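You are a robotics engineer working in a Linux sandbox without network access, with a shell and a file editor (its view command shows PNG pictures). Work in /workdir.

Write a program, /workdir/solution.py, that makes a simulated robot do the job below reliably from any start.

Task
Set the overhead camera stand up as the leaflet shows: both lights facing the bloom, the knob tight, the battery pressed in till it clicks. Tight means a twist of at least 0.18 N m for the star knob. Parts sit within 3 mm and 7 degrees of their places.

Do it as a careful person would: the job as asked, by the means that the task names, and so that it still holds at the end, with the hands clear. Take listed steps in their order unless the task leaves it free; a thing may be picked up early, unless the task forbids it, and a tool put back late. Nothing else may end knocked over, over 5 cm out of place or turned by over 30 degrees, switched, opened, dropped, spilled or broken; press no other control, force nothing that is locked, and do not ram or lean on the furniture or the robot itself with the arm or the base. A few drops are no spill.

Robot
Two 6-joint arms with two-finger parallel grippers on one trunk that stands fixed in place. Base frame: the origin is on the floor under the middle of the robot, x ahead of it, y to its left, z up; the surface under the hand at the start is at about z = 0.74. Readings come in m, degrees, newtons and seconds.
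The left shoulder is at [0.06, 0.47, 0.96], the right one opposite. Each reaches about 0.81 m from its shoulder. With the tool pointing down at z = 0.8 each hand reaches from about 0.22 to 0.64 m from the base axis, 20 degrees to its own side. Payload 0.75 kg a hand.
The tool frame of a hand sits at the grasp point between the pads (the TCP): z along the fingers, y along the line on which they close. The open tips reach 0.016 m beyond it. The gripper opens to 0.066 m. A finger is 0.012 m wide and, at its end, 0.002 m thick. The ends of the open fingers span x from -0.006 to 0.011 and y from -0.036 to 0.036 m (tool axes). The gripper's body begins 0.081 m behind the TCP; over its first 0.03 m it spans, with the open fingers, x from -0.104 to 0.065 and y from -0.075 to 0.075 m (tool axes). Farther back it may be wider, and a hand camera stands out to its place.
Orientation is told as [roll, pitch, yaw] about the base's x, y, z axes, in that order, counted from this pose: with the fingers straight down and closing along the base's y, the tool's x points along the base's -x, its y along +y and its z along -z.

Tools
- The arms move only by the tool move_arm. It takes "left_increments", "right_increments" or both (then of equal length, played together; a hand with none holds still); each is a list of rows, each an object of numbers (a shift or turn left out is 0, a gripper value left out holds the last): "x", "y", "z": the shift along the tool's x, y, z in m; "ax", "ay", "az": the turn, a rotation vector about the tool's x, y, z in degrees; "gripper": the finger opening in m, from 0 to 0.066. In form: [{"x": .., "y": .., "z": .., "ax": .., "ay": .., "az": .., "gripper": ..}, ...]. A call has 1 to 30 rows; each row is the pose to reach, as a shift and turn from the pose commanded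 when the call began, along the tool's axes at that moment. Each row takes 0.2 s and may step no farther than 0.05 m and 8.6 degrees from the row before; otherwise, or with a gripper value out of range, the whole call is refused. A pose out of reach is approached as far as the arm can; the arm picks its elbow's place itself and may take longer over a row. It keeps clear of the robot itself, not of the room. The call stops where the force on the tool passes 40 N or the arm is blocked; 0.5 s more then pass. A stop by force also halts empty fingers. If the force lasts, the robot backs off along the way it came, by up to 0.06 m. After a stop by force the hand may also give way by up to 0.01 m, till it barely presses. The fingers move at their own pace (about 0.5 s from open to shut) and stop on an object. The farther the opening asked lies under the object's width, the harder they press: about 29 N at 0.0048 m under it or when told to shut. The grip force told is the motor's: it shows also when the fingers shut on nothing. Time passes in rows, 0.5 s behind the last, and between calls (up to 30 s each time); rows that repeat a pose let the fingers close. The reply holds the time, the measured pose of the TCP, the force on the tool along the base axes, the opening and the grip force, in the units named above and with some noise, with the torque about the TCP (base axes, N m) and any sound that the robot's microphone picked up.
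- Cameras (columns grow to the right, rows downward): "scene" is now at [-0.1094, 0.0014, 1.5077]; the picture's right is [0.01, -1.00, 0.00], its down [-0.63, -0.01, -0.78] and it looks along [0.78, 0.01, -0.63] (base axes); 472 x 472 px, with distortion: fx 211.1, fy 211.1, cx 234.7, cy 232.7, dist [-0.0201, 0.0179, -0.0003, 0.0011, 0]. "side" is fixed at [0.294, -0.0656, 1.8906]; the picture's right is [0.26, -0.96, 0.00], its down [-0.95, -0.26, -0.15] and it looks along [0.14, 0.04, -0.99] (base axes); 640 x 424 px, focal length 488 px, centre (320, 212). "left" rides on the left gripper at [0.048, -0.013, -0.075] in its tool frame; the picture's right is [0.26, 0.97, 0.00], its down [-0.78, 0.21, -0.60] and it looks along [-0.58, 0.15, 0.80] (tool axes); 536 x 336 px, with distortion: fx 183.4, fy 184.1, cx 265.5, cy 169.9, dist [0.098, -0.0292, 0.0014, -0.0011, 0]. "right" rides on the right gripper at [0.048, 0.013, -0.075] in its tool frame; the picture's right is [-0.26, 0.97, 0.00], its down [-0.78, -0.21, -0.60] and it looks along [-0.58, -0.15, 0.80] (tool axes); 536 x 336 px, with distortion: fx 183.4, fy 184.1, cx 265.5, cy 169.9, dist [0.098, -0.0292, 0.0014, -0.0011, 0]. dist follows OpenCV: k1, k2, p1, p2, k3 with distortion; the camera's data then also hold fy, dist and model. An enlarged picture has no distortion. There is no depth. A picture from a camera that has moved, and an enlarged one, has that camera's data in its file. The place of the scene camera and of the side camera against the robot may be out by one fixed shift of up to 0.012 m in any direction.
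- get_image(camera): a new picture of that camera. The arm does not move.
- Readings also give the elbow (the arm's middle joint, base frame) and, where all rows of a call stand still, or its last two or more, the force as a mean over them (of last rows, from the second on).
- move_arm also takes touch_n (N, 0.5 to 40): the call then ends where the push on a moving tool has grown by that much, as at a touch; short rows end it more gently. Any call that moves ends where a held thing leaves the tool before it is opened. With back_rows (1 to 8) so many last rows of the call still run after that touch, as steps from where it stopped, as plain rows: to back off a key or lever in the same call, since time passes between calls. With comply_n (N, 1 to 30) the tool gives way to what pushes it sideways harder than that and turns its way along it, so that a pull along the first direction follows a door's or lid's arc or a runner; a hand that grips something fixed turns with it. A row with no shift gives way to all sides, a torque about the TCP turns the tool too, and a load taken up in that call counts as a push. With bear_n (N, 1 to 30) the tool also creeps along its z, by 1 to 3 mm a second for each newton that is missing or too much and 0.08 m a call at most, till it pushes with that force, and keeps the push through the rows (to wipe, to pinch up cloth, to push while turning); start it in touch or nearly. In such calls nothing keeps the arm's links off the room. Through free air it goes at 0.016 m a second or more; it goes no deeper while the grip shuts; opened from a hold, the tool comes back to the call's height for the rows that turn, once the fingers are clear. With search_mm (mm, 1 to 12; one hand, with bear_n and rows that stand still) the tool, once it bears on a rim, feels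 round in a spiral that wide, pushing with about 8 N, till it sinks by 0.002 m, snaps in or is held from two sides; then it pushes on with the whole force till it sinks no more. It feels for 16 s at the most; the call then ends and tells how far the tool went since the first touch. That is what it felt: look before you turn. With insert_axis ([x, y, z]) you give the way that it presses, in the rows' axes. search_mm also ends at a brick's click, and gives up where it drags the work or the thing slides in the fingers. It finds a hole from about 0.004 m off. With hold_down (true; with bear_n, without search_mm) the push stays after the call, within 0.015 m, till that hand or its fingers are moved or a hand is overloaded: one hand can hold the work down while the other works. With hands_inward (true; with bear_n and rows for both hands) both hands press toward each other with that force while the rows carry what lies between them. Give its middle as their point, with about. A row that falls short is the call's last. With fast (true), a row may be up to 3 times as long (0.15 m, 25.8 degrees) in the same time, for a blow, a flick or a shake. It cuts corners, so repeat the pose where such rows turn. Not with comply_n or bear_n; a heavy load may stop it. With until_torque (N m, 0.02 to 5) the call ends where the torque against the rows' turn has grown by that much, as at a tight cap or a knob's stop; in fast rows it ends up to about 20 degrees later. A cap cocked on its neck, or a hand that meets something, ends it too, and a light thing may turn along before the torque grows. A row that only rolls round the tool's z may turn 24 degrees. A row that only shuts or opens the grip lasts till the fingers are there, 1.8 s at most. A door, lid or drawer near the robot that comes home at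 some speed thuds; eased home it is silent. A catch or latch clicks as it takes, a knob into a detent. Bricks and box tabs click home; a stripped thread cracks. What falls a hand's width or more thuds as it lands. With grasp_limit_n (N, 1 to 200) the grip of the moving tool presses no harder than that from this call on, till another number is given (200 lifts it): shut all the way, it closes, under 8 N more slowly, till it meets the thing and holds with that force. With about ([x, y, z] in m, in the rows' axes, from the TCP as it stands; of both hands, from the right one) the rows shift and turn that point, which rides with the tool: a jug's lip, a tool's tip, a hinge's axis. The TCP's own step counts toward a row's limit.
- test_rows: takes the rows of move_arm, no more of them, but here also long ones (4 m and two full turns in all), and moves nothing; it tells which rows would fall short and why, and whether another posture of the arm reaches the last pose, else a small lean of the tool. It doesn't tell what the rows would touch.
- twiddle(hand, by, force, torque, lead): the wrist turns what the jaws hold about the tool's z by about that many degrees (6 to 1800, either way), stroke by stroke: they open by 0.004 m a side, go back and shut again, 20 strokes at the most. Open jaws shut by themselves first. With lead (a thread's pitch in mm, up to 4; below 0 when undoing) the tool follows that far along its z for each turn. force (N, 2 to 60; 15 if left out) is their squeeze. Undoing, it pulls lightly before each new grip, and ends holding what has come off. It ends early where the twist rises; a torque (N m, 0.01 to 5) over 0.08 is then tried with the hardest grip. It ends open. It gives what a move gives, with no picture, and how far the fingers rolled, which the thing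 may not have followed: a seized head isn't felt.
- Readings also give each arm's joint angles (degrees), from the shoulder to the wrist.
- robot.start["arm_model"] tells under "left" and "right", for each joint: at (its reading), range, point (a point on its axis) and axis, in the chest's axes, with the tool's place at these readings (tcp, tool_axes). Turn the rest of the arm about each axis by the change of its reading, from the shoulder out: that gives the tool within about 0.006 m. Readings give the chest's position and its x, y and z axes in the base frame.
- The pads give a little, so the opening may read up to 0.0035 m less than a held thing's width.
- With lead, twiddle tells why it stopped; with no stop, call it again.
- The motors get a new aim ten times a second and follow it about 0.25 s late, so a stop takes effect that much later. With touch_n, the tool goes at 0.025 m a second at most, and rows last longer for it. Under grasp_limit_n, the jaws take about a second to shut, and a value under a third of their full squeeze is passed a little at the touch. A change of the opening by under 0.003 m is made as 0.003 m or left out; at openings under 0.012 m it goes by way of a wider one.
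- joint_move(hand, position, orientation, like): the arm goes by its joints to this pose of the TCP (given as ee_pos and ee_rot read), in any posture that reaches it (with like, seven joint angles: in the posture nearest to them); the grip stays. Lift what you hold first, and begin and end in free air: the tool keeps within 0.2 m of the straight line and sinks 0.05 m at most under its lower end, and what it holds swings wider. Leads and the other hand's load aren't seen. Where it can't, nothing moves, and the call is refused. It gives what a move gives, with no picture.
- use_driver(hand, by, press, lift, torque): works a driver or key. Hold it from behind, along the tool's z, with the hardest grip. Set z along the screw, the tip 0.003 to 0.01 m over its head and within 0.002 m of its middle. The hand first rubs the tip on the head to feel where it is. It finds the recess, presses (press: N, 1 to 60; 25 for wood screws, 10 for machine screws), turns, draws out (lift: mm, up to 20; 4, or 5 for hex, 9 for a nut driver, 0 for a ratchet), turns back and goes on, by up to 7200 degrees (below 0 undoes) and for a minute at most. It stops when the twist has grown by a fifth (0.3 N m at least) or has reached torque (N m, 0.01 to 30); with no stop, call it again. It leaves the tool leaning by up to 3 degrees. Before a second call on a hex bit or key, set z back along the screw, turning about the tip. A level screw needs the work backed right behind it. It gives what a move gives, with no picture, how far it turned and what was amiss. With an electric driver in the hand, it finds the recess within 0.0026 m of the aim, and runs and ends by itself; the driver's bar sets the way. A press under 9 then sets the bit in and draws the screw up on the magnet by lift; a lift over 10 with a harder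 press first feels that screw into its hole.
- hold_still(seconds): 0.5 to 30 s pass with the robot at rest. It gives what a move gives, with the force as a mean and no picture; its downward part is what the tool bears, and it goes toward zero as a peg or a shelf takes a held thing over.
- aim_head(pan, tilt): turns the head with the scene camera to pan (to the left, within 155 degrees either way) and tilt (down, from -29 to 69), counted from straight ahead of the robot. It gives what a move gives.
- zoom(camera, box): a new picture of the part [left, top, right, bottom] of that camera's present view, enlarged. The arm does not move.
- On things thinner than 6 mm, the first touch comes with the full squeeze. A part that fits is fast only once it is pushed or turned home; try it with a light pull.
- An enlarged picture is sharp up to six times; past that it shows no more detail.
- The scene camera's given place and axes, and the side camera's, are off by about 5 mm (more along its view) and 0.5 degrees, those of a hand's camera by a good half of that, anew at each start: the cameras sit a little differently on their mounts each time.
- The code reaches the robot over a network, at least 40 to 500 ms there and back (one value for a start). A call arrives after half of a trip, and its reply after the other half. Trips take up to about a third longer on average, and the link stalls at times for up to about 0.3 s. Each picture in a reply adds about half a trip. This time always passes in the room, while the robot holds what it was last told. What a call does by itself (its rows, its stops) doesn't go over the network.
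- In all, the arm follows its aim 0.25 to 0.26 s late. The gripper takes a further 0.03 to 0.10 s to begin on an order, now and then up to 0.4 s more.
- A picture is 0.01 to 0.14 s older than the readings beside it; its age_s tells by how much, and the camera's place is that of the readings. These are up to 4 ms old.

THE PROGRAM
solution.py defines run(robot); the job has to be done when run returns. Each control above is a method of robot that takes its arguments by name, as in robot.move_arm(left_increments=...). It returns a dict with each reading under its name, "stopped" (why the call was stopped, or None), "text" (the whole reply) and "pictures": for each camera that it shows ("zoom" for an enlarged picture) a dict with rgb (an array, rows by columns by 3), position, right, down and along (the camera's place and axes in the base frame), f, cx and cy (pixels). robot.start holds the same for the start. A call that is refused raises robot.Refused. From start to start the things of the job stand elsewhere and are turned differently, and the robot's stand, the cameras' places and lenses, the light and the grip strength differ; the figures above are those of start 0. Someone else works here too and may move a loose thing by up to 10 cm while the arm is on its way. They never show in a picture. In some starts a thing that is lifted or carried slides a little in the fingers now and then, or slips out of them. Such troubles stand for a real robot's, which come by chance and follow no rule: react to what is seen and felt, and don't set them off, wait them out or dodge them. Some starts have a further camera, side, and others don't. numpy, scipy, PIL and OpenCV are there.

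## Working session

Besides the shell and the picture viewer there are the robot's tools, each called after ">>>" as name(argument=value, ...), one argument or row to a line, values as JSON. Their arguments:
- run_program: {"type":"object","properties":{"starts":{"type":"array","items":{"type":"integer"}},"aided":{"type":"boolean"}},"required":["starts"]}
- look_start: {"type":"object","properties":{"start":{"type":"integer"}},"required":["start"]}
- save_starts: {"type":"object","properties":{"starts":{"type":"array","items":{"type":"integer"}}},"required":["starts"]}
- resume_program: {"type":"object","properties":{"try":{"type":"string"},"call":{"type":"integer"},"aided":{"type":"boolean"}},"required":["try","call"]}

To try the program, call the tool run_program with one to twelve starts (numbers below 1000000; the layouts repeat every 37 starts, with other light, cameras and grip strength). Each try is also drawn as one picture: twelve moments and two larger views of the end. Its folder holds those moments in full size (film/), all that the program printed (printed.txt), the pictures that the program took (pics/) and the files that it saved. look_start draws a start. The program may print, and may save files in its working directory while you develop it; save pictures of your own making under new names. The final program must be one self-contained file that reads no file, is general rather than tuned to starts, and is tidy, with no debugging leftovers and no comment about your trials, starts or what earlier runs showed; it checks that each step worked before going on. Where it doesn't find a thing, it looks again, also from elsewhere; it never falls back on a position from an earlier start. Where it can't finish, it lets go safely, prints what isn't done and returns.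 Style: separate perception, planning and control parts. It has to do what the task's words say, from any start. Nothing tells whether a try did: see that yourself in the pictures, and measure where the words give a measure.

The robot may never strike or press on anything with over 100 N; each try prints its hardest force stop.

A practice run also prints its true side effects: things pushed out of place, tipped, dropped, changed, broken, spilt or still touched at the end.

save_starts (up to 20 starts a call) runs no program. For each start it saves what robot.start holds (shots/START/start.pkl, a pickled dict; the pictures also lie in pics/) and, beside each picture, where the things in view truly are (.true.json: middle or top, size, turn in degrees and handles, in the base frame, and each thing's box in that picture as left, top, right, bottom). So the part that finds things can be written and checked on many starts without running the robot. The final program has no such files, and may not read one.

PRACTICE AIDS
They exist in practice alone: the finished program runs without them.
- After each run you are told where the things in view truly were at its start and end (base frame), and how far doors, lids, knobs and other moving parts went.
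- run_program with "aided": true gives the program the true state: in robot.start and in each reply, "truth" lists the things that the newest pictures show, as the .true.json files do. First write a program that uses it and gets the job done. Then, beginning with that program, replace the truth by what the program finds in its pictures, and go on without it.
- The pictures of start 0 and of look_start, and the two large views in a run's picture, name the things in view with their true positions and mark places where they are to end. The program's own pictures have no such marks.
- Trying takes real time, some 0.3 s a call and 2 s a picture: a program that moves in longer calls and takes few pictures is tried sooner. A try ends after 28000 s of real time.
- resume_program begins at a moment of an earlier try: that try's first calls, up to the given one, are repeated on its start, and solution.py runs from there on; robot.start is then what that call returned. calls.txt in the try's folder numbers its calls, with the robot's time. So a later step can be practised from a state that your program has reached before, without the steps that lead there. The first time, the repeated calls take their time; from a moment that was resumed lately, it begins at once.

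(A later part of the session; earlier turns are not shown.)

```bash
cd /workdir; cat src/j_skills.py
```

```text
# ======================================================================================================================
# Control: the things a pair of hands can do
# ======================================================================================================================

class Worker:
    """Looks, picks, puts down, fits, screws, presses and slides. A skill that goes wrong raises a Setback."""

    def __init__(self, robot):
        self.arms = {hand: Arm(robot, hand) for hand in HANDS}
        self.arms['left'].partner, self.arms['right'].partner = self.arms['right'], self.arms['left']
        self.bench = Bench()
        self.room = Room(self.bench, self.arms)
        self.eyes = Eyes(robot, self.arms, self.bench)

    # ---- getting about and looking

    def go(self, arm, goal):
        """Takes an arm to joint angles, or its tool to a pose, by a free route."""
        q = goal if goal.ndim == 1 else arm.chain.solve(goal, 5 * DEG)
        if q is None:
            raise Setback(f'the {arm.hand} hand cannot reach its goal')
        route, partner = self.room.route(arm, q), arm.partner
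        if route is None and not partner.load and (retreat := self.room.route(partner, partner.rest)) is not None:
            partner.glide(retreat)
            route = self.room.route(arm, q)
        if route is None:
            raise Setback(f'the {arm.hand} arm finds no free way')
        arm.glide(route, 0.7 if arm.load else 1)

    def peer(self, arm, *arguments, **options):
        """Takes a hand to a lookout, and says whether there was one."""
        route = self.room.lookout(arm, *arguments, **options)
        if route is not None:
            arm.glide(route)
        return route is not None

    def park(self, *arms):
        for arm in arms or sorted(self.arms.values(), key=lambda arm: -arm.pose[2, 3]):
            if np.abs(arm.q - arm.rest).max() > 8 * DEG:
                self.go(arm, arm.rest)
            if not arm.load and arm.opening < OPEN:
                arm.grip(OPEN)

    def withdraw(self, arm):
        """Draws a hand that is close to anything straight back or, if it holds a part, straight up."""
        if clearance(arm.bodies(), self.room.obstacles(arm)) < 0.02:
            arm.relax()
            if not arm.load and 3 * MM < arm.gap > arm.opening + 1 * MM:
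                arm.grip(arm.gap + 10 * MM)
            arm.retreat((arm.load.kind.entry + 15 * MM) * EZ if arm.load else -0.04 * arm.pose[:3, 2])

    def nearest_arm(self, point):
        return min(self.arms.values(), key=lambda arm: norm(point - arm.chain.shoulder))

    def calibrate(self):
        """Looks at the slabs from many sides, to learn where the hands and the cameras truly are; says if that worked."""
        calibration = Calibration({hand: arm.chain for hand, arm in self.arms.items()}, self.bench)
        for slab in self.bench.slabs.values():
            self.eyes.sight_slab(calibration, 'scene', slab)
        for arm in self.arms.values():
            board = min((self.bench[name] for name in BOARDS), key=lambda slab: norm(slab.middle - arm.chain.shoulder))
            visited = [arm.q]

            def taste(angles, sights):
                novelty = np.min([norm((angles - q) * (1, 1, 1, 1, 1.5, 0.6), axis=1) for q in visited], axis=0)
                return 6 * ramp(sights[:, 2], 0.72, 0.4) - 1.5 * np.minimum(novelty, 1.6) + 0.6 * norm((angles - arm.q) * TRAVEL, axis=1)

            for i, slab in enumerate([self.bench['base']] * 3 + [board] * 6 + [self.bench['base']] * 4):
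                if self.peer(arm, slab.middle[None], 0.26 if i < 4 else 0.22, taste, but=[slab]):
                    visited.append(arm.q)
                    self.eyes.sight_slab(calibration, arm.hand, slab)
            self.park(arm)
        return all(calibration.agreeing(hand) >= 8 for hand in HANDS)

    def sides(self, part, count, steepness):
        """Takes the nearer hand round a part, and at each stop gives the camera to use."""
        arm, sights = self.nearest_arm(part.middle), []
        self.park(arm.partner)

        def taste(angles, ways):
            alike = np.max([ways @ sight for sight in sights] or [0 * ways[:, 0]], axis=0)
            return 3 * np.abs(ways[:, 2] - steepness) + 4 * ramp(alike, 0.55, 1) + 1.5 * norm((angles - arm.q) * TRAVEL, axis=1)

        for _ in range(count):
            arm.get_set(OPEN)
            close = self.peer(arm, apply(part.pose, part.shape.skin[::40]), 0.09 + 0.7 * part.shape.radius, taste, but=[part])
            if close:
                sights.append(unit(arm.chain.camera(arm.q)[:3, 3] - part.middle))
            yield arm.hand if close else 'scene'

    def examine(self, part):
        """Looks at a part and at the loose parts next to it from three sides, to find just how they lie."""
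        near = [other for other in self.bench.neighbours(part, part.pose, Shape.NEAR) if not other.examined]
        views = {thing: [] for thing in [*near, part]}
        for camera in self.sides(part, 3, 0.75):
            for thing, seen in views.items():
                seen.append(self.eyes.look(camera, thing.middle, 2 * thing.shape.radius + 0.05, 0.4))
        for thing, seen in views.items():
            fit, merit = find_part(seen, thing, self.bench, thing.middle)
            if merit > 0.3 and norm(apply(fit.pose, thing.shape.middle) - thing.middle) < 0.035:
                thing.pose, thing.examined = fit.pose, True
            elif thing is part:
                part.mirages, part.pose = (*part.mirages, part.middle), None
                raise Setback(f'the {part.name} is not where it was')

    def hunt(self, part):
        """Searches the table for a part with the hands' cameras, patch by patch."""
        for y, x in itertools.product((0, -0.25, -0.5, 0.25, 0.5), (0.36, 0.6)):
            point = np.array([x, y, TABLE])
            arm = self.nearest_arm(point)
            self.park(arm.partner)
            if self.peer(arm, point[None], 0.2, lambda angles, ways: -4 * ways[:, 2] + norm((angles - arm.q) * TRAVEL, axis=1)):
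                fit, merit = find_part([self.eyes.look(arm.hand, point, 0.32)], part, self.bench, point, 0.22)
                if merit > 0.3:
                    part.pose = fit.pose
                    return
        raise Setback(f'the {part.name} is nowhere to be seen')

    # ---- picking and putting down

    def approach(self, arm, thing, tool, opening):
        """Brings the tool to a pose that is given in a thing's frame, watching the thing on the way."""
        self.park(arm.partner)
        arm.get_set(opening)
        self.go(arm, backed(thing.pose @ tool, APPROACH))
        for distance in (18 * MM, 0):
            if not self.eyes.watch(arm, thing):
                raise Setback(f'the {thing.name} is not where it was')
            arm.straight(backed(thing.pose @ tool, distance), pace=8 * MM if distance else 4 * MM)

    def take_hold(self, arm, thing, grip, opening):
        self.approach(arm, thing, grip.tool, opening)
        arm.settle(thing.pose @ grip.tool, FINGERTIP, 1 * MM, 3)
        arm.grip(0, thing.kind.squeeze)
        if not 0.88 * grip.width - 2 * MM < arm.gap < grip.width + (6 if thing.shape.ragged else 2.5) * MM:
            self.let_go(arm, opening)
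            raise Setback(f'the fingers did not close on the {thing.name} as they should')

    def let_go(self, arm, opening):
        arm.relax()
        arm.carry(None)
        arm.grip(opening)
        arm.retreat((5 * MM - APPROACH) * arm.pose[:3, 2])

    def pick(self, part, move):
        """Grips a part and lifts it clear. One that slides in the fingers is lifted farther or, if it has hardly risen, left."""
        arm, part.pose = move.arm, move.start
        self.take_hold(arm, part, move.grip, move.opening)
        part.pose, part.examined, width = arm.pose @ inv(move.grip.tool), False, arm.gap
        arm.carry(part)
        start, lift, risen = part.middle[2], part.kind.entry + LIFT, 0
        for _ in range(3):
            arm.straight(moved(arm.pose, (lift - risen) * EZ), pace=5 * MM)
            if arm.gap < 3 * MM or not self.eyes.measure_load(arm):
                break
            risen = part.middle[2] - start
            if risen < part.kind.entry / 2:
                arm.straight(moved(arm.pose, -risen * EZ), pace=2 * MM, learn=False)
                self.let_go(arm, move.opening)
            if not arm.load or arm.gap < width - 4 * MM:
                break
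            if risen > lift - LIFT / 2:
                return
        raise Setback(f'the {part.name} did not come along')

    def put_down(self, move):
        arm, part = move.arm, move.arm.load
        self.go(arm, moved(move.end, LIFT * EZ) @ inv(arm.held))
        self.eyes.measure_load(arm)
        arm.straight(moved(move.end, 4 * MM * EZ) @ inv(arm.held), pace=5 * MM)
        arm.straight(moved(move.end, -1.5 * MM * EZ) @ inv(arm.held), pace=2 * MM, learn=False)
        self.let_go(arm, move.end_opening)
        part.pose = move.end

    def shove(self, part, arm, tool, shift):
        """Lays the shut fingertips on a part and draws it along."""
        self.approach(arm, part, inv(part.pose) @ tool, 0)
        tool = moved(arm.pose, -3 * MM * EZ)
        for share in (0, 0.5, 1):
            arm.push(moved(tool, share * shift), FINGERTIP, -3 * EZ, stir=False)
        part.pose = moved(part.pose, shift)
        self.let_go(arm, 0)

    # ---- fitting

    def post_observer(self, arm, step, tool, sights):
        """Brings the other hand's camera to where it sees the joint from a new side; gives the cameras to use."""
        observer, kind = arm.partner, step.kind
        mouth = step.mouth + 3 * MM * EZ
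        angles = arm.chain.solve_all(np.array([tool, backed(tool, APPROACH), moved(tool, kind.entry * EZ)]), 8 * DEG)
        keep_off = [body for q in angles if not np.isnan(q[0]) for body in arm.chain.bodies(q, OPEN)]
        if kind.screwed:
            keep_off += [(hand_with(OPEN), tool @ frame(rz(turn))) for turn in np.arange(12) * np.pi / 6]
        last = sights[-1] if sights else arm.chain.camera(arm.q)[:3, 3] - mouth

        def taste(angles, ways):
            alike = np.abs(unit(ways * (1, 1, 0)) @ unit(last * (1, 1, 0)))
            alike = 6 * ramp(alike, 0.5, 1) if sights else 1.2 * alike
            return 3 * np.abs(ways[:, 2] - 0.35) + alike + 0.7 * norm((angles - observer.q) * TRAVEL, axis=1)

        points = mouth + np.array([EX, EY, -EX, -EY, EZ]) * 6 * MM
        if not self.peer(observer, points, 0.16 if kind.screwed else 0.12, taste, keep_off, [arm.load]):
            self.park(observer)
            return [arm.hand, 'scene']
        sights.append(observer.chain.camera(observer.q)[:3, 3] - mouth)
        return [arm.hand, observer.hand, 'scene']

    def fit(self, step, move):
        """Lines the held part up over its place by sight, eases it in, pushes it home, lets go and sees that it is there."""
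        arm, part, kind, sights, cameras = move.arm, move.arm.load, step.kind, [], []
        down, loose, arm.clicked = -step.target[:3, 2], part.shape.ragged, False

        def tool(height, aside=np.zeros(3)):
            return moved(kind.like(step.target, move.end), height * step.target[:3, 2] + aside) @ inv(arm.held)

        def foot():
            return apply(arm.held, np.array(kind.foot))

        def look(span=0.1):
            return self.eyes.joint_views(step, part, cameras, arm.hand, span)

        def look_anew():
            cameras[:] = self.post_observer(arm, step, tool(0), sights)
            return look()

        def measure(views, first=False):
            if not self.eyes.measure_joint(step, part, views, first):
                raise Setback(f'the {part.name} or its place does not show')

        self.go(arm, tool(kind.entry + LIFT))
        measure(look_anew() + look(0.24)[:-1] + (look_anew()[1:] if loose else []), first=True)
        for attempt in range(10):
            arm.straight(tool(kind.entry + 6 * MM), pace=5 * MM, learn=attempt == 0)
            measure(look() + look_anew()[1:] if loose else look_anew() if attempt % 3 == 2 else look())
            aside = step.target[:3, :3] @ rz(2.4 * attempt)[:, 0] * 0.35 * MM * np.sqrt(max(attempt - 2, 0))
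            for _ in range(3):
                arm.settle(tool(kind.entry + 6 * MM, aside), foot(), 1.5 * MM, 3)
                if arm.thread(foot(), step.mouth + aside) < 1.3 * MM or step.entered(part.pose):
                    break
                arm.straight(tool(kind.entry + 7 * MM, aside), pace=3 * MM, learn=False)
            if loose:
                arm.straight(tool(kind.entry - 3 * MM, aside), pace=1 * MM, learn=False)
            arm.push(tool(kind.entry - 4 * MM, aside), foot(), kind.push * down, stir=not loose)
            measure(look())
            if step.entered(part.pose):
                break
            arm.relax()
            arm.retreat(-down * max(kind.entry + 5 * MM - step.miss(part.pose)[2], 0))
        else:
            raise Setback(f'the {part.name} does not go in')
        part.pose = moved(part.pose, -step.target[:3, :2] @ step.miss(part.pose)[:2])
        arm.carry(part)
        step.assign(part)
        try:
            self.push_home(arm, step, tool(0), foot())
        finally:
            self.let_go(arm, move.end_opening)
            part.pose = kind.like(part.pose, step.target)
        if kind.clicks and arm.clicked:
            part.pose, step.done = step.target, True
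        elif not self.seated(step, look()):
            raise Setback(f'the {part.name} is not in its place')

    @staticmethod
    def push_home(arm, step, home, foot):
        """Pushes a held part that has entered as far as it goes. One that is screwed is also given its first turn."""
        kind, down = step.kind, -step.target[:3, 2]
        height = 6 * MM * kind.screwed
        tool = moved(home, -height * down)
        arm.straight(moved(tool, 1 * MM * down), pace=2 * MM, learn=False)
        if kind.clicks:
            arm.push_till_click(tool, foot, down)
            return
        for share in (0.6, 1.2):
            if step.miss(step.part.pose)[2] > height + 0.5 * MM:
                arm.push(tool, foot, share * kind.push * down)
        if kind.screwed:
            arm.push(tool, foot, 3 * down, stir=False)
            arm.roll(160 * DEG - arm.q[5], 15 * DEG)

    def touch(self, step, mark):
        """Lays the shut fingertips on top of a fitted part, watching a mark on the way; gives the arm and its tool's pose."""
        up, top = step.target[:3, 2], apply(inv(mark.pose) @ step.target, step.kind.shape.high[2] * EZ)
        arm, tool = plan_touch(self.room, step.part, apply(mark.pose, top) + 10 * MM * up, -8 * MM * up)
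        self.approach(arm, mark, inv(mark.pose) @ tool, 0)
        tool, arm.clicked = moved(arm.pose, apply(mark.pose, top) - apply(arm.pose, FINGERTIP)), False
        arm.straight(tool, pace=2 * MM, learn=False)
        return arm, tool

    def press(self, step):
        """Presses a part that sits on its catch with the fingertips, till it clicks or is seen to be home."""
        part, down = step.part, -step.target[:3, 2]
        arm, tool = self.touch(step, step.parent)
        arm.push_till_click(tool, FINGERTIP, down)
        self.let_go(arm, 0)
        part.pose = step.target
        if not arm.clicked:
            part.pose = moved(part.pose, -3 * MM * down)
            if not (self.inspect(step) and step.miss(part.pose)[2] < 1.5 * MM):
                raise Setback(f'the {part.name} does not click home')

    def right_column(self):
        """The push on the battery leans the column over in its socket, and tightening the knob twists it. A light, slanting press
        on the counterweight stands it up straight again."""
        step = self.bench.step('counterweight')
        step.part.pose = step.target
        arm, tool = self.touch(step, step.part)
        arm.push(moved(tool, -5 * MM * EZ), FINGERTIP, -8 * EZ - 3 * step.target[:3, 0], stir=False)
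        arm.relax()
        arm.straight(moved(arm.pose, 5 * MM * EZ), pace=0.3 * MM, learn=False)
        self.let_go(arm, 0)
        step.part.pose = step.target

    def seated(self, step, views):
        return self.eyes.measure_joint(step, step.part, views) and step.seats(step.part.pose)

    def inspect(self, step):
        """Looks at a part on the stand from three sides, and says whether it is in its place."""
        views = [self.eyes.joint_views(step, step.part, [camera], span=0.13)[0] for camera in self.sides(step.part, 3, 0.45)]
        views[0].doubt = 0
        return self.seated(step, views)

    def screw(self, step):
        """Turns the knob down stroke by stroke, and then tightens it."""
        arm, knob, tip, opening = self.nearest_arm(step.part.middle), step.part, FINGERTIP * EZ, 0.052
        height = np.clip(step.miss(knob.pose)[2], 0, 7 * MM)

        def tool(above):
            """The tool on the knob's axis, rolled as it is now."""
            axes = swing(arm.pose[:3, 2], -step.target[:3, 2]) @ arm.pose[:3, :3]
            return frame(axes, apply(step.target, (above + 15 * MM) * EZ) - axes @ tip)

        self.park(arm.partner)
        arm.get_set(opening)
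        self.go(arm, tool(height + 0.03))
        arm.roll(-60 * DEG * int((arm.q[5] + 170 * DEG) / (60 * DEG)), 23 * DEG)
        for _ in range(14):
            arm.straight(tool(height), pace=3 * MM)
            arm.settle(tool(height), tip, 0.8 * MM, 3)
            arm.grip(0, 12)
            if arm.gap < 0.026:
                break
            stopped = arm.roll(min(300 * DEG, 150 * DEG - arm.q[5]), 15 * DEG, until_torque=0.12)
            if stopped and height < 2.5 * MM and self.tighten(arm):
                self.let_go(arm, opening)
                return
            height = max(height - 0.85 * MM, 0)
            arm.grip(opening)
            arm.roll(-60 * DEG * int((arm.q[5] + 170 * DEG) / (60 * DEG)), 23 * DEG)
        self.let_go(arm, opening)
        raise Setback('the knob does not get tight')

    @staticmethod
    def tighten(arm):
        arm.grip(0)
        for _ in range(14):
            arm.roll(1.5 * DEG, 0.6 * DEG)
            if abs(arm.torque @ arm.pose[:3, 2]) > 0.36:
                return True
        return False

    # ---- sliding the base

    def drag_base(self, arm, grip, goal):
        """Drags the base by a socket, pulling that upward to take some weight off the table."""
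        base = self.bench['base']
        self.take_hold(arm, base, grip, grip.width + 16 * MM)
        tools = drag_path(base.pose, goal, grip, 22)[0]
        arm.straight(moved(tools[1], 18 * MM * EZ), pace=3 * MM, learn=False)
        arm.trace(moved(tools[2:], 18 * MM * EZ), learn=False)
        arm.straight(goal @ grip.tool, pace=3 * MM, learn=False)
        self.bench.shift(base, goal)
        self.let_go(arm, grip.width + 22 * MM)
```

```bash
cd /workdir; cat src/c_kit.py; cat dev/whole.py; cat dev/core.py; cat dev/build.sh
```

```text
# ======================================================================================================================
# The kit: each part's shape, where it can be gripped, and where the leaflet puts it (dimensions in mm)
# ======================================================================================================================

@dataclass
class Pinch:
    """A place for the fingertips: its middle, the line on which they close, the width there, and how far past it they go."""
    point: tuple
    axis: np.ndarray
    width: float
    cost: float = 0.0
    depths: tuple = (6, 1.5)


@dataclass(eq=False)
class Kind:
    """What is known of a sort of part. Its z runs up from its foot as it sits in the finished stand."""
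    shape: Shape
    folds: int = 1              # turns about z that leave it the same; 0 for a round part
    rests: tuple = ()           # which of its directions point up as it lies steadily
    pinches: tuple = ()         # one of each set that looks alike
    foot: tuple = (0, 0, 0)     # the point at which it first meets the stand
    entry: float = 0.0          # how far above its place it is then
    proud: float = 3 * MM       # how far above its place it may seem when it has been let go
    squeeze: float = 200        # newtons
    push: float = 5             # newtons that ease it in
    reversible: bool = False    # either end may be up
    screwed: bool = False
    clicks: bool = False

    def twins(self, steps=12):
        """The changes of pose that make no difference."""
        count = self.folds or steps
        turns = [frame(rz(2 * np.pi * i / count)) for i in range(count)]
        flip = frame(rx(np.pi), self.shape.high[2] * EZ)
        return np.array(turns + [flip @ turn for turn in turns if self.reversible])

    def lies(self):
        """All directions that may point up, steadily or not, leaving out those that look alike."""
        lies, twins = [], self.twins()[:, :3, :3]
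        for up in (*self.rests, EZ, -EZ, EY, -EY, EX, -EX):
            if all((twins @ up @ other).max() < 0.95 for other in lies):
                lies.append(up)
        return lies

    def like(self, pose, other):
        """The twin of the pose that is turned most like the other pose."""
        twins = pose @ self.twins(1)
        if not self.folds:
            twins = np.array([twin @ frame(rz(heading(inv(twin) @ other))) for twin in twins])
        return twins[np.einsum('nij,ij->n', twins[:, :3, :3], other[:3, :3]).argmax()]

    def levelled(self, pose):
        """The same pose, but for a round part with its x level."""
        return pose if self.folds else pose @ frame(rz(np.arctan2(-pose[2, 0], pose[2, 1])))

    def gap(self, pose, other):
        """How far apart the part's middles are at two poses, and how far it is turned between them."""
        pose = self.like(pose, other)
        return norm(apply(pose, self.shape.middle) - apply(other, self.shape.middle)), norm(offset(pose, other)[3:])

    def same(self, pose, other, shift, turn):
        return bool(np.all(np.less(self.gap(pose, other), (shift, turn))))


def with_sockets(shape):
    shape.spacing = 2 * MM
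    shape.box((35, 35), (10, 45), 'dark', (0, 65), foot=False).rectangle((21, 21), 45, (0, 65))
    for x in (-96, 96):
        shape.box((23, 31), (10, 26), 'dark', (x, -40), foot=False).rectangle((5, 13), 26, (x, -40))
    return shape.cylinder(6, (10, 16), 'steel', (0, -40), rims=(1,))


def base_kind():
    shape = with_sockets(Shape(4).box((250, 190), (0, 10), 'plate', foot=False))
    pinches = [Pinch((0, 65, 29), axis, 35, depths=(8,)) for axis in (EX, EY)]
    pinches += [Pinch((x, -40, 20), axis, width, 2, (4,)) for x in (-96, 96) for axis, width in ((EX, 23), (EY, 31))]
    return Kind(shape.finish(900), pinches=pinches)


def parts_board_kind():
    shape = Shape(5).box((240, 280), (0, 18), 'board', foot=False)
    shape.spacing = 2.5 * MM
    shape.box((31, 31), (18, 48), 'board', (40, 80), foot=False)
    for place in ((75, -25), (-5, -20)):
        shape.cylinder(5, (18, 26), 'board', place, rims=(1,))
    return Kind(shape.finish(900))


def gear_board_kind():
    shape = Shape(5).box((230, 260), (0, 18), 'board', foot=False)
    shape.spacing = 2.5 * MM
    shape.box((39, 25), (18, 26), 'board', (25, 0), foot=False).circle(26, 18, (-55, -65)).circle(8, 18, (70, -75))
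    return Kind(shape.rectangle((5, 13), 18, (-60, 70)).rectangle((5, 13), 18, (60, 70)).finish(900))


def plinth_kind():
    shape = Shape(2.5).cylinder(56, (0, 20), 'white').circle(5, 20).circle(7, 0)
    pinches = [Pinch((0, 0, 11), EX, 56), Pinch((14, 0, 10), EZ, 20, 0.5)]
    return Kind(shape.finish(), 0, (EZ, -EZ, EY), pinches, entry=6 * MM)


def bloom_kind():
    shape = Shape(0.8).turned([(1, 0), (2.8, 0.1), (4, 1.5), (4, 13)], 'stalk', rims=()).turned([(10, 13), (15, 18)], 'stalk', rims=())
    shape.spacing, shape.ragged = 2 * MM, {'stalk': 0, 'petal': 1.5 * MM}
    shape.turned([(16, 18), (32, 22), (41, 29), (46.5, 40), (26, 47)], 'petal', rims=())
    rests = (-EZ, unit(np.array([0, 1, 0.8])))
    return Kind(shape.finish(), 0, rests, [Pinch((0, 0, 36), EX, 44)], entry=13 * MM, proud=4 * MM, squeeze=13, push=1.5)


def light_kind():
    shape = Shape(1.5).box((4, 12), (0, 14), 'steel').box((14, 20), (14, 18), 'dark')
    shape.cylinder(8, (18, 54), 'steel', rims=()).soft_box((16, 46), (54, 94), 3, 'dark')
    shape.loop([(8, -20.3, 56.8), (8, 20.3, 56.8), (8, 20.3, 91.2), (8, -20.3, 91.2)])
    shape.patch((7.9, -20.3, 56.8), (8, 20.3, 91.2), 'led')
    pinches = [Pinch((0, 0, z), axis, width, cost) for z, cost in ((66, 0), (80, 0.2)) for axis, width in ((EX, 16), (EY, 46))]
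    return Kind(shape.finish(), 1, (EX, -EX, -EZ), pinches + [Pinch((0, 0, 34), axis, 8, 0.8) for axis in (EX, EY)], entry=14 * MM)


def column_kind():
    shape = Shape(3).box((20, 20), (0, 150), 'mirror')
    shape.spacing = 1.5 * MM
    shape.box((12, 12), (150, 161), 'steel', foot=False).cylinder(6, (161, 175), 'steel', rims=(1,))
    pinches = [Pinch((0, 0, z), EX, 20, cost, (6,)) for z, cost in ((60, 0), (80, 0.4), (115, 1.5), (30, 3), (138, 3))]
    return Kind(shape.finish(), 4, (EX,), pinches, entry=35 * MM)


def boom_kind():
    shape = Shape(3).box((48, 205), (0, 12), 'blue')
    shape.spacing = 2 * MM
    for y in (-98.3, -56.7):
        shape.box((48, 4), (12, 18), 'blue', (0, y), foot=False)
    for z in (0, 12):
        shape.circle(25, z, (0, -77.5)).rectangle((13, 13), z, (0, 27.5))
    shape.circle(7, 12, (0, -24.5)).cylinder(7, (12, 28), 'steel', (0, 83.5), rims=(1,))
    pinches = [Pinch((0, y, 7), EX, 48, abs(y - 18) / 25, (5, 2)) for y in (18, 5, -12, 38, -38, 62)]
    return Kind(shape.finish(700), 1, (EZ,), pinches, (0, 27.5 * MM, 0), entry=11 * MM, proud=5 * MM)


def knob_kind():
    shape = Shape(1.5).cylinder(24, (0, 12), 'red', rims=(0,)).lobed(6, 0.8, ((15.65, 13), (15.65, 24), (14.05, 27)), 'red')
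    pinches = [Pinch((0, 0, 19), EY, 30.5, depths=(4, 0)), Pinch((0, 0, 19), EX, 32.5, 0.6, (4, 0)), Pinch((0, 0, 6), EX, 24, 0.5)]
    pinches += [Pinch((6, 0, 13.5), EZ, 27, 2, (4,))]
    return Kind(shape.finish(), 6, (EZ, -EZ, EY), pinches, entry=13 * MM, proud=11 * MM, screwed=True)


def weight_kind():
    shape = Shape(2).cylinder(36.5, (0, 20), 'brass').circle(8, 0).circle(8, 20)
    pinches = [Pinch((0, 0, 10), EX, 36.5, depths=(5, 1.5)), Pinch((0, 10, 10), EZ, 20, 0.5)]
    return Kind(shape.finish(), 0, (EZ,), pinches, entry=16 * MM, reversible=True)


def camera_kind():
    shape = Shape(2).box((52, 36), (14, 46), 'white').cylinder(24, (0, 14), 'dark').rectangle((29, 15), 46)
    for y in (-18, 18):
        shape.loop([(-20.2, y, 18), (20.2, y, 18), (20.2, y, 42), (-20.2, y, 42)])
        shape.patch((-20.2, y - 0.1, 18), (20.2, y + 0.1, 42), 'dark')
    shape.patch((-14.5, -7.5, 45.9), (14.5, 7.5, 46), 'hollow')
    pinches = [Pinch((0, 0, z), axis, width, cost) for z, cost in ((30, 0), (37, 0.2)) for axis, width in ((EX, 52), (EY, 36))]
    return Kind(shape.finish(), 2, (EZ, -EZ, EX, EY), pinches + [Pinch((0, 0, 23), EZ, 46, 2)], entry=14 * MM)


def battery_kind():
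    shape = Shape(1.5).box((28, 14), (0, 25), 'teal').box((28, 14), (25, 31), 'dark', foot=False)
    pinches = [Pinch((0, 0, z), axis, width, cost) for z, cost in ((25, 0), (18, 0), (8, 1)) for axis, width in ((EX, 28), (EY, 14))]
    pinches += [Pinch((x, 0, 15.5), EZ, 31, 1 + x / 10) for x in (0, 6)]
    return Kind(shape.finish(), 2, (EZ, -EZ, EX, EY), pinches, entry=16 * MM, proud=8 * MM, clicks=True)


def microphone_kind():
    shape = Shape(1.5).turned([(4, 0), (6, 2), (6, 10)], 'steel', rims=(0,)).cylinder(14, (10, 32), 'dark', rims=(0,))
    shape.turned([(18, 32), (21, 34), (21, 53), (17, 57), (8, 60)], 'dark')
    pinches = [Pinch((0, 0, 21), EX, 14, 0.2), Pinch((0, 0, 42), EX, 21), Pinch((0, 0, 30), EZ, 60, 6, (5, 3))]
    return Kind(shape.finish(), 0, (EY,), pinches, entry=10 * MM)


KINDS = {'base': base_kind(), 'parts board': parts_board_kind(), 'gear board': gear_board_kind(),
         'plinth': plinth_kind(), 'bloom': bloom_kind(), 'light': light_kind(), 'column': column_kind(),
         'boom': boom_kind(), 'knob': knob_kind(), 'counterweight': weight_kind(), 'camera': camera_kind(),
         'battery': battery_kind(), 'microphone': microphone_kind()}
SLABS = ('base', 'parts board', 'gear board')
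BOARDS, BOARD_HEIGHT = SLABS[1:], 18 * MM
SOCKETS = with_sockets(Shape()).finish(200)
SOCKET, BOOM_HOLE, TENON = np.array([0, 65, 25]) * MM, np.array([0, 27.5, 6]) * MM, 156 * MM    # middles, in base, boom and column

# The leaflet's steps in order: the part, what it goes on, and its place there. The lights' faces are on their +x.
LEAFLET = (('plinth', 'base', at(0, -40, 10)),
           ('bloom', 'plinth', at(0, 0, 7)),
           ('light', 'base', at(96, -40, 12, turn=np.pi)),
           ('light', 'base', at(-96, -40, 12)),
           ('column', 'base', at(0, 65, 10)),
           ('boom', 'column', at(0, -27.5, 150)),
           ('knob', 'column', at(0, 0, 162)),
           ('counterweight', 'boom', at(0, 83.5, 12)),
           ('camera', 'boom', at(0, -77.5, -2)),
           ('battery', 'camera', at(0, 0, 30)),
           ('microphone', 'boom', at(0, -24.5, 2)))

# The holders on the boards, in which parts may stand.
HOLDERS = {'plinth': [('parts board', at(75, -100, 18))],
           'bloom': [('parts board', at(-10, -100, 5))],
           'column': [('parts board', at(40, 80, 18))],
           'counterweight': [('parts board', at(75, -25, 18))],
           'knob': [('parts board', at(-5, -20, 18))],
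           'light': [('gear board', at(x, 70, 4, turn=turn)) for x in (-60, 60) for turn in (0, np.pi)],
           'camera': [('gear board', at(-55, -65, 4, turn=turn)) for turn in np.arange(12) * np.pi / 12],
           'battery': [('gear board', at(25, 0, 18))],
           'microphone': [('gear board', at(70, -75, 8))]}


@dataclass(eq=False)
class Thing:
    name: str
    pose: np.ndarray = None     # None while it is not known where it is
    parent: 'Thing' = None      # what it sits on, once it is fitted
    examined: bool = False      # whether its pose comes from a close look
    mirages: tuple = ()         # places where it seemed to be but was not

    @property
    def kind(self):
        return KINDS[self.name]

    @property
    def shape(self):
        return self.kind.shape

    @property
    def middle(self):
        return apply(self.pose, self.shape.middle)


@dataclass(eq=False)
class Step:
    """One of the leaflet's steps."""
    name: str
    parent: Thing
    place: np.ndarray
    part: Thing = None          # the part that has been fitted
    begun: bool = False         # whether a part has been brought to its place
    done: bool = False

    @property
    def kind(self):
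        return KINDS[self.name]

    @property
    def target(self):
        return self.parent.pose @ self.place

    @property
    def mouth(self):
        """Where the part's foot goes in."""
        return apply(self.target, self.kind.foot + self.kind.entry * EZ)

    def miss(self, pose):
        """Where the foot of the part at this pose is from its place, along the axes of that."""
        foot = np.array(self.kind.foot, float)
        return (apply(pose, foot) - apply(self.kind.like(self.target, pose), foot)) @ self.target[:3, :3]

    def astray(self, pose):
        """How far from the middle of the mouth the axis of the part at this pose passes."""
        foot = apply(self.kind.like(pose, self.target), np.array(self.kind.foot, float))
        return norm(np.cross(self.mouth - foot, pose[:3, 2]))

    def entered(self, pose):
        """Whether the foot of the part at this pose has passed the mouth."""
        depth = self.kind.entry - self.miss(pose)[2]
        return depth > 2.5 * MM and self.astray(pose) < 2 * MM + 0.4 * depth

    def seats(self, pose):
        """Whether the part at this pose is in its place, or sits on its thread or its catch."""
        kind = self.kind
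        turn = angle(pose[:3, 2], self.target[:3, 2]) if kind.screwed else kind.gap(pose, self.target)[1]
        level = -8 * MM < self.miss(pose)[2] < kind.proud
        return level and self.astray(pose) < 5 * MM and turn < (15 if kind.shape.ragged else 9) * DEG

    def assign(self, part):
        """Notes that a part is on, or with None, that it is off again."""
        if self.part:
            self.part.parent, self.part.examined, self.done = None, False, False
        self.part = part
        if part:
            part.parent = self.parent
import sys; sys.path.insert(0,'/workdir/dev')
import trial
from trial import *
RESUME='/workdir/runs/053_*/*.pkl'
STOP=None
trial.DUMP|=set()
class Stop(BaseException): pass
def run(robot):
    robot=Rec(robot)
    try: go(robot)
    except Stop: pass
    except Exception: L('** Error',traceback.format_exc(limit=-4))
def far(robot,path):
    arms=pickle.load(open(path,'rb'))[1]
    return sum(norm(np.delete(robot.start[f'{h}_joint angles'],2)*DEG*d['chain'].signs-d['q']) for h,d in arms.items())
def done(r,c,s,step):
    i=s.bench.steps.index(step); dump(s.worker,f's{i}')
    if i==STOP: raise Stop
def go(robot):
    if robot.start['t']>1:
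        path=min(glob.glob(RESUME),key=lambda p:far(robot,p))
        w=restore(robot,path); L('resumed',path); trial.Worker=lambda r:w; j=Job(robot); j.calibrated=True
        if any(s.part for s in w.bench.steps): j.get_ready=lambda:None
    else: j=Job(robot)
    Job.PATIENCE=4
    hook(Job,'get_ready',None,lambda r,c,s:dump(s.worker,'base'))
    hook(Job,'do',None,done)
    L('** left:',[s.name for s in j.run()])
import glob,sys
sys.path.insert(0,'/workdir/dev')
for _f in sorted(glob.glob('/workdir/src/[a-z]_*.py')): exec(compile(open(_f).read(),_f,'exec'))
import pickle
from mont import mont,label,plot
from kin import short
def draw(view,items,im=None,col=(0,255,0),others=()):
    im=(255*(view.rgb/255.)**0.7).astype('u1') if im is None else im
    for shape,pose in items:
        m=EdgeMatch(view,shape,pose,others,3)
        for u,v in m.pixels: cv2.circle(im,(int(round(u*16)),int(round(v*16))),10,col,-1,cv2.LINE_AA,4)
    return im
#!/bin/bash
cd /workdir; cat src/[a-z]_*.py > solution.py; python3 -c "import solution" && wc -l solution.py
```

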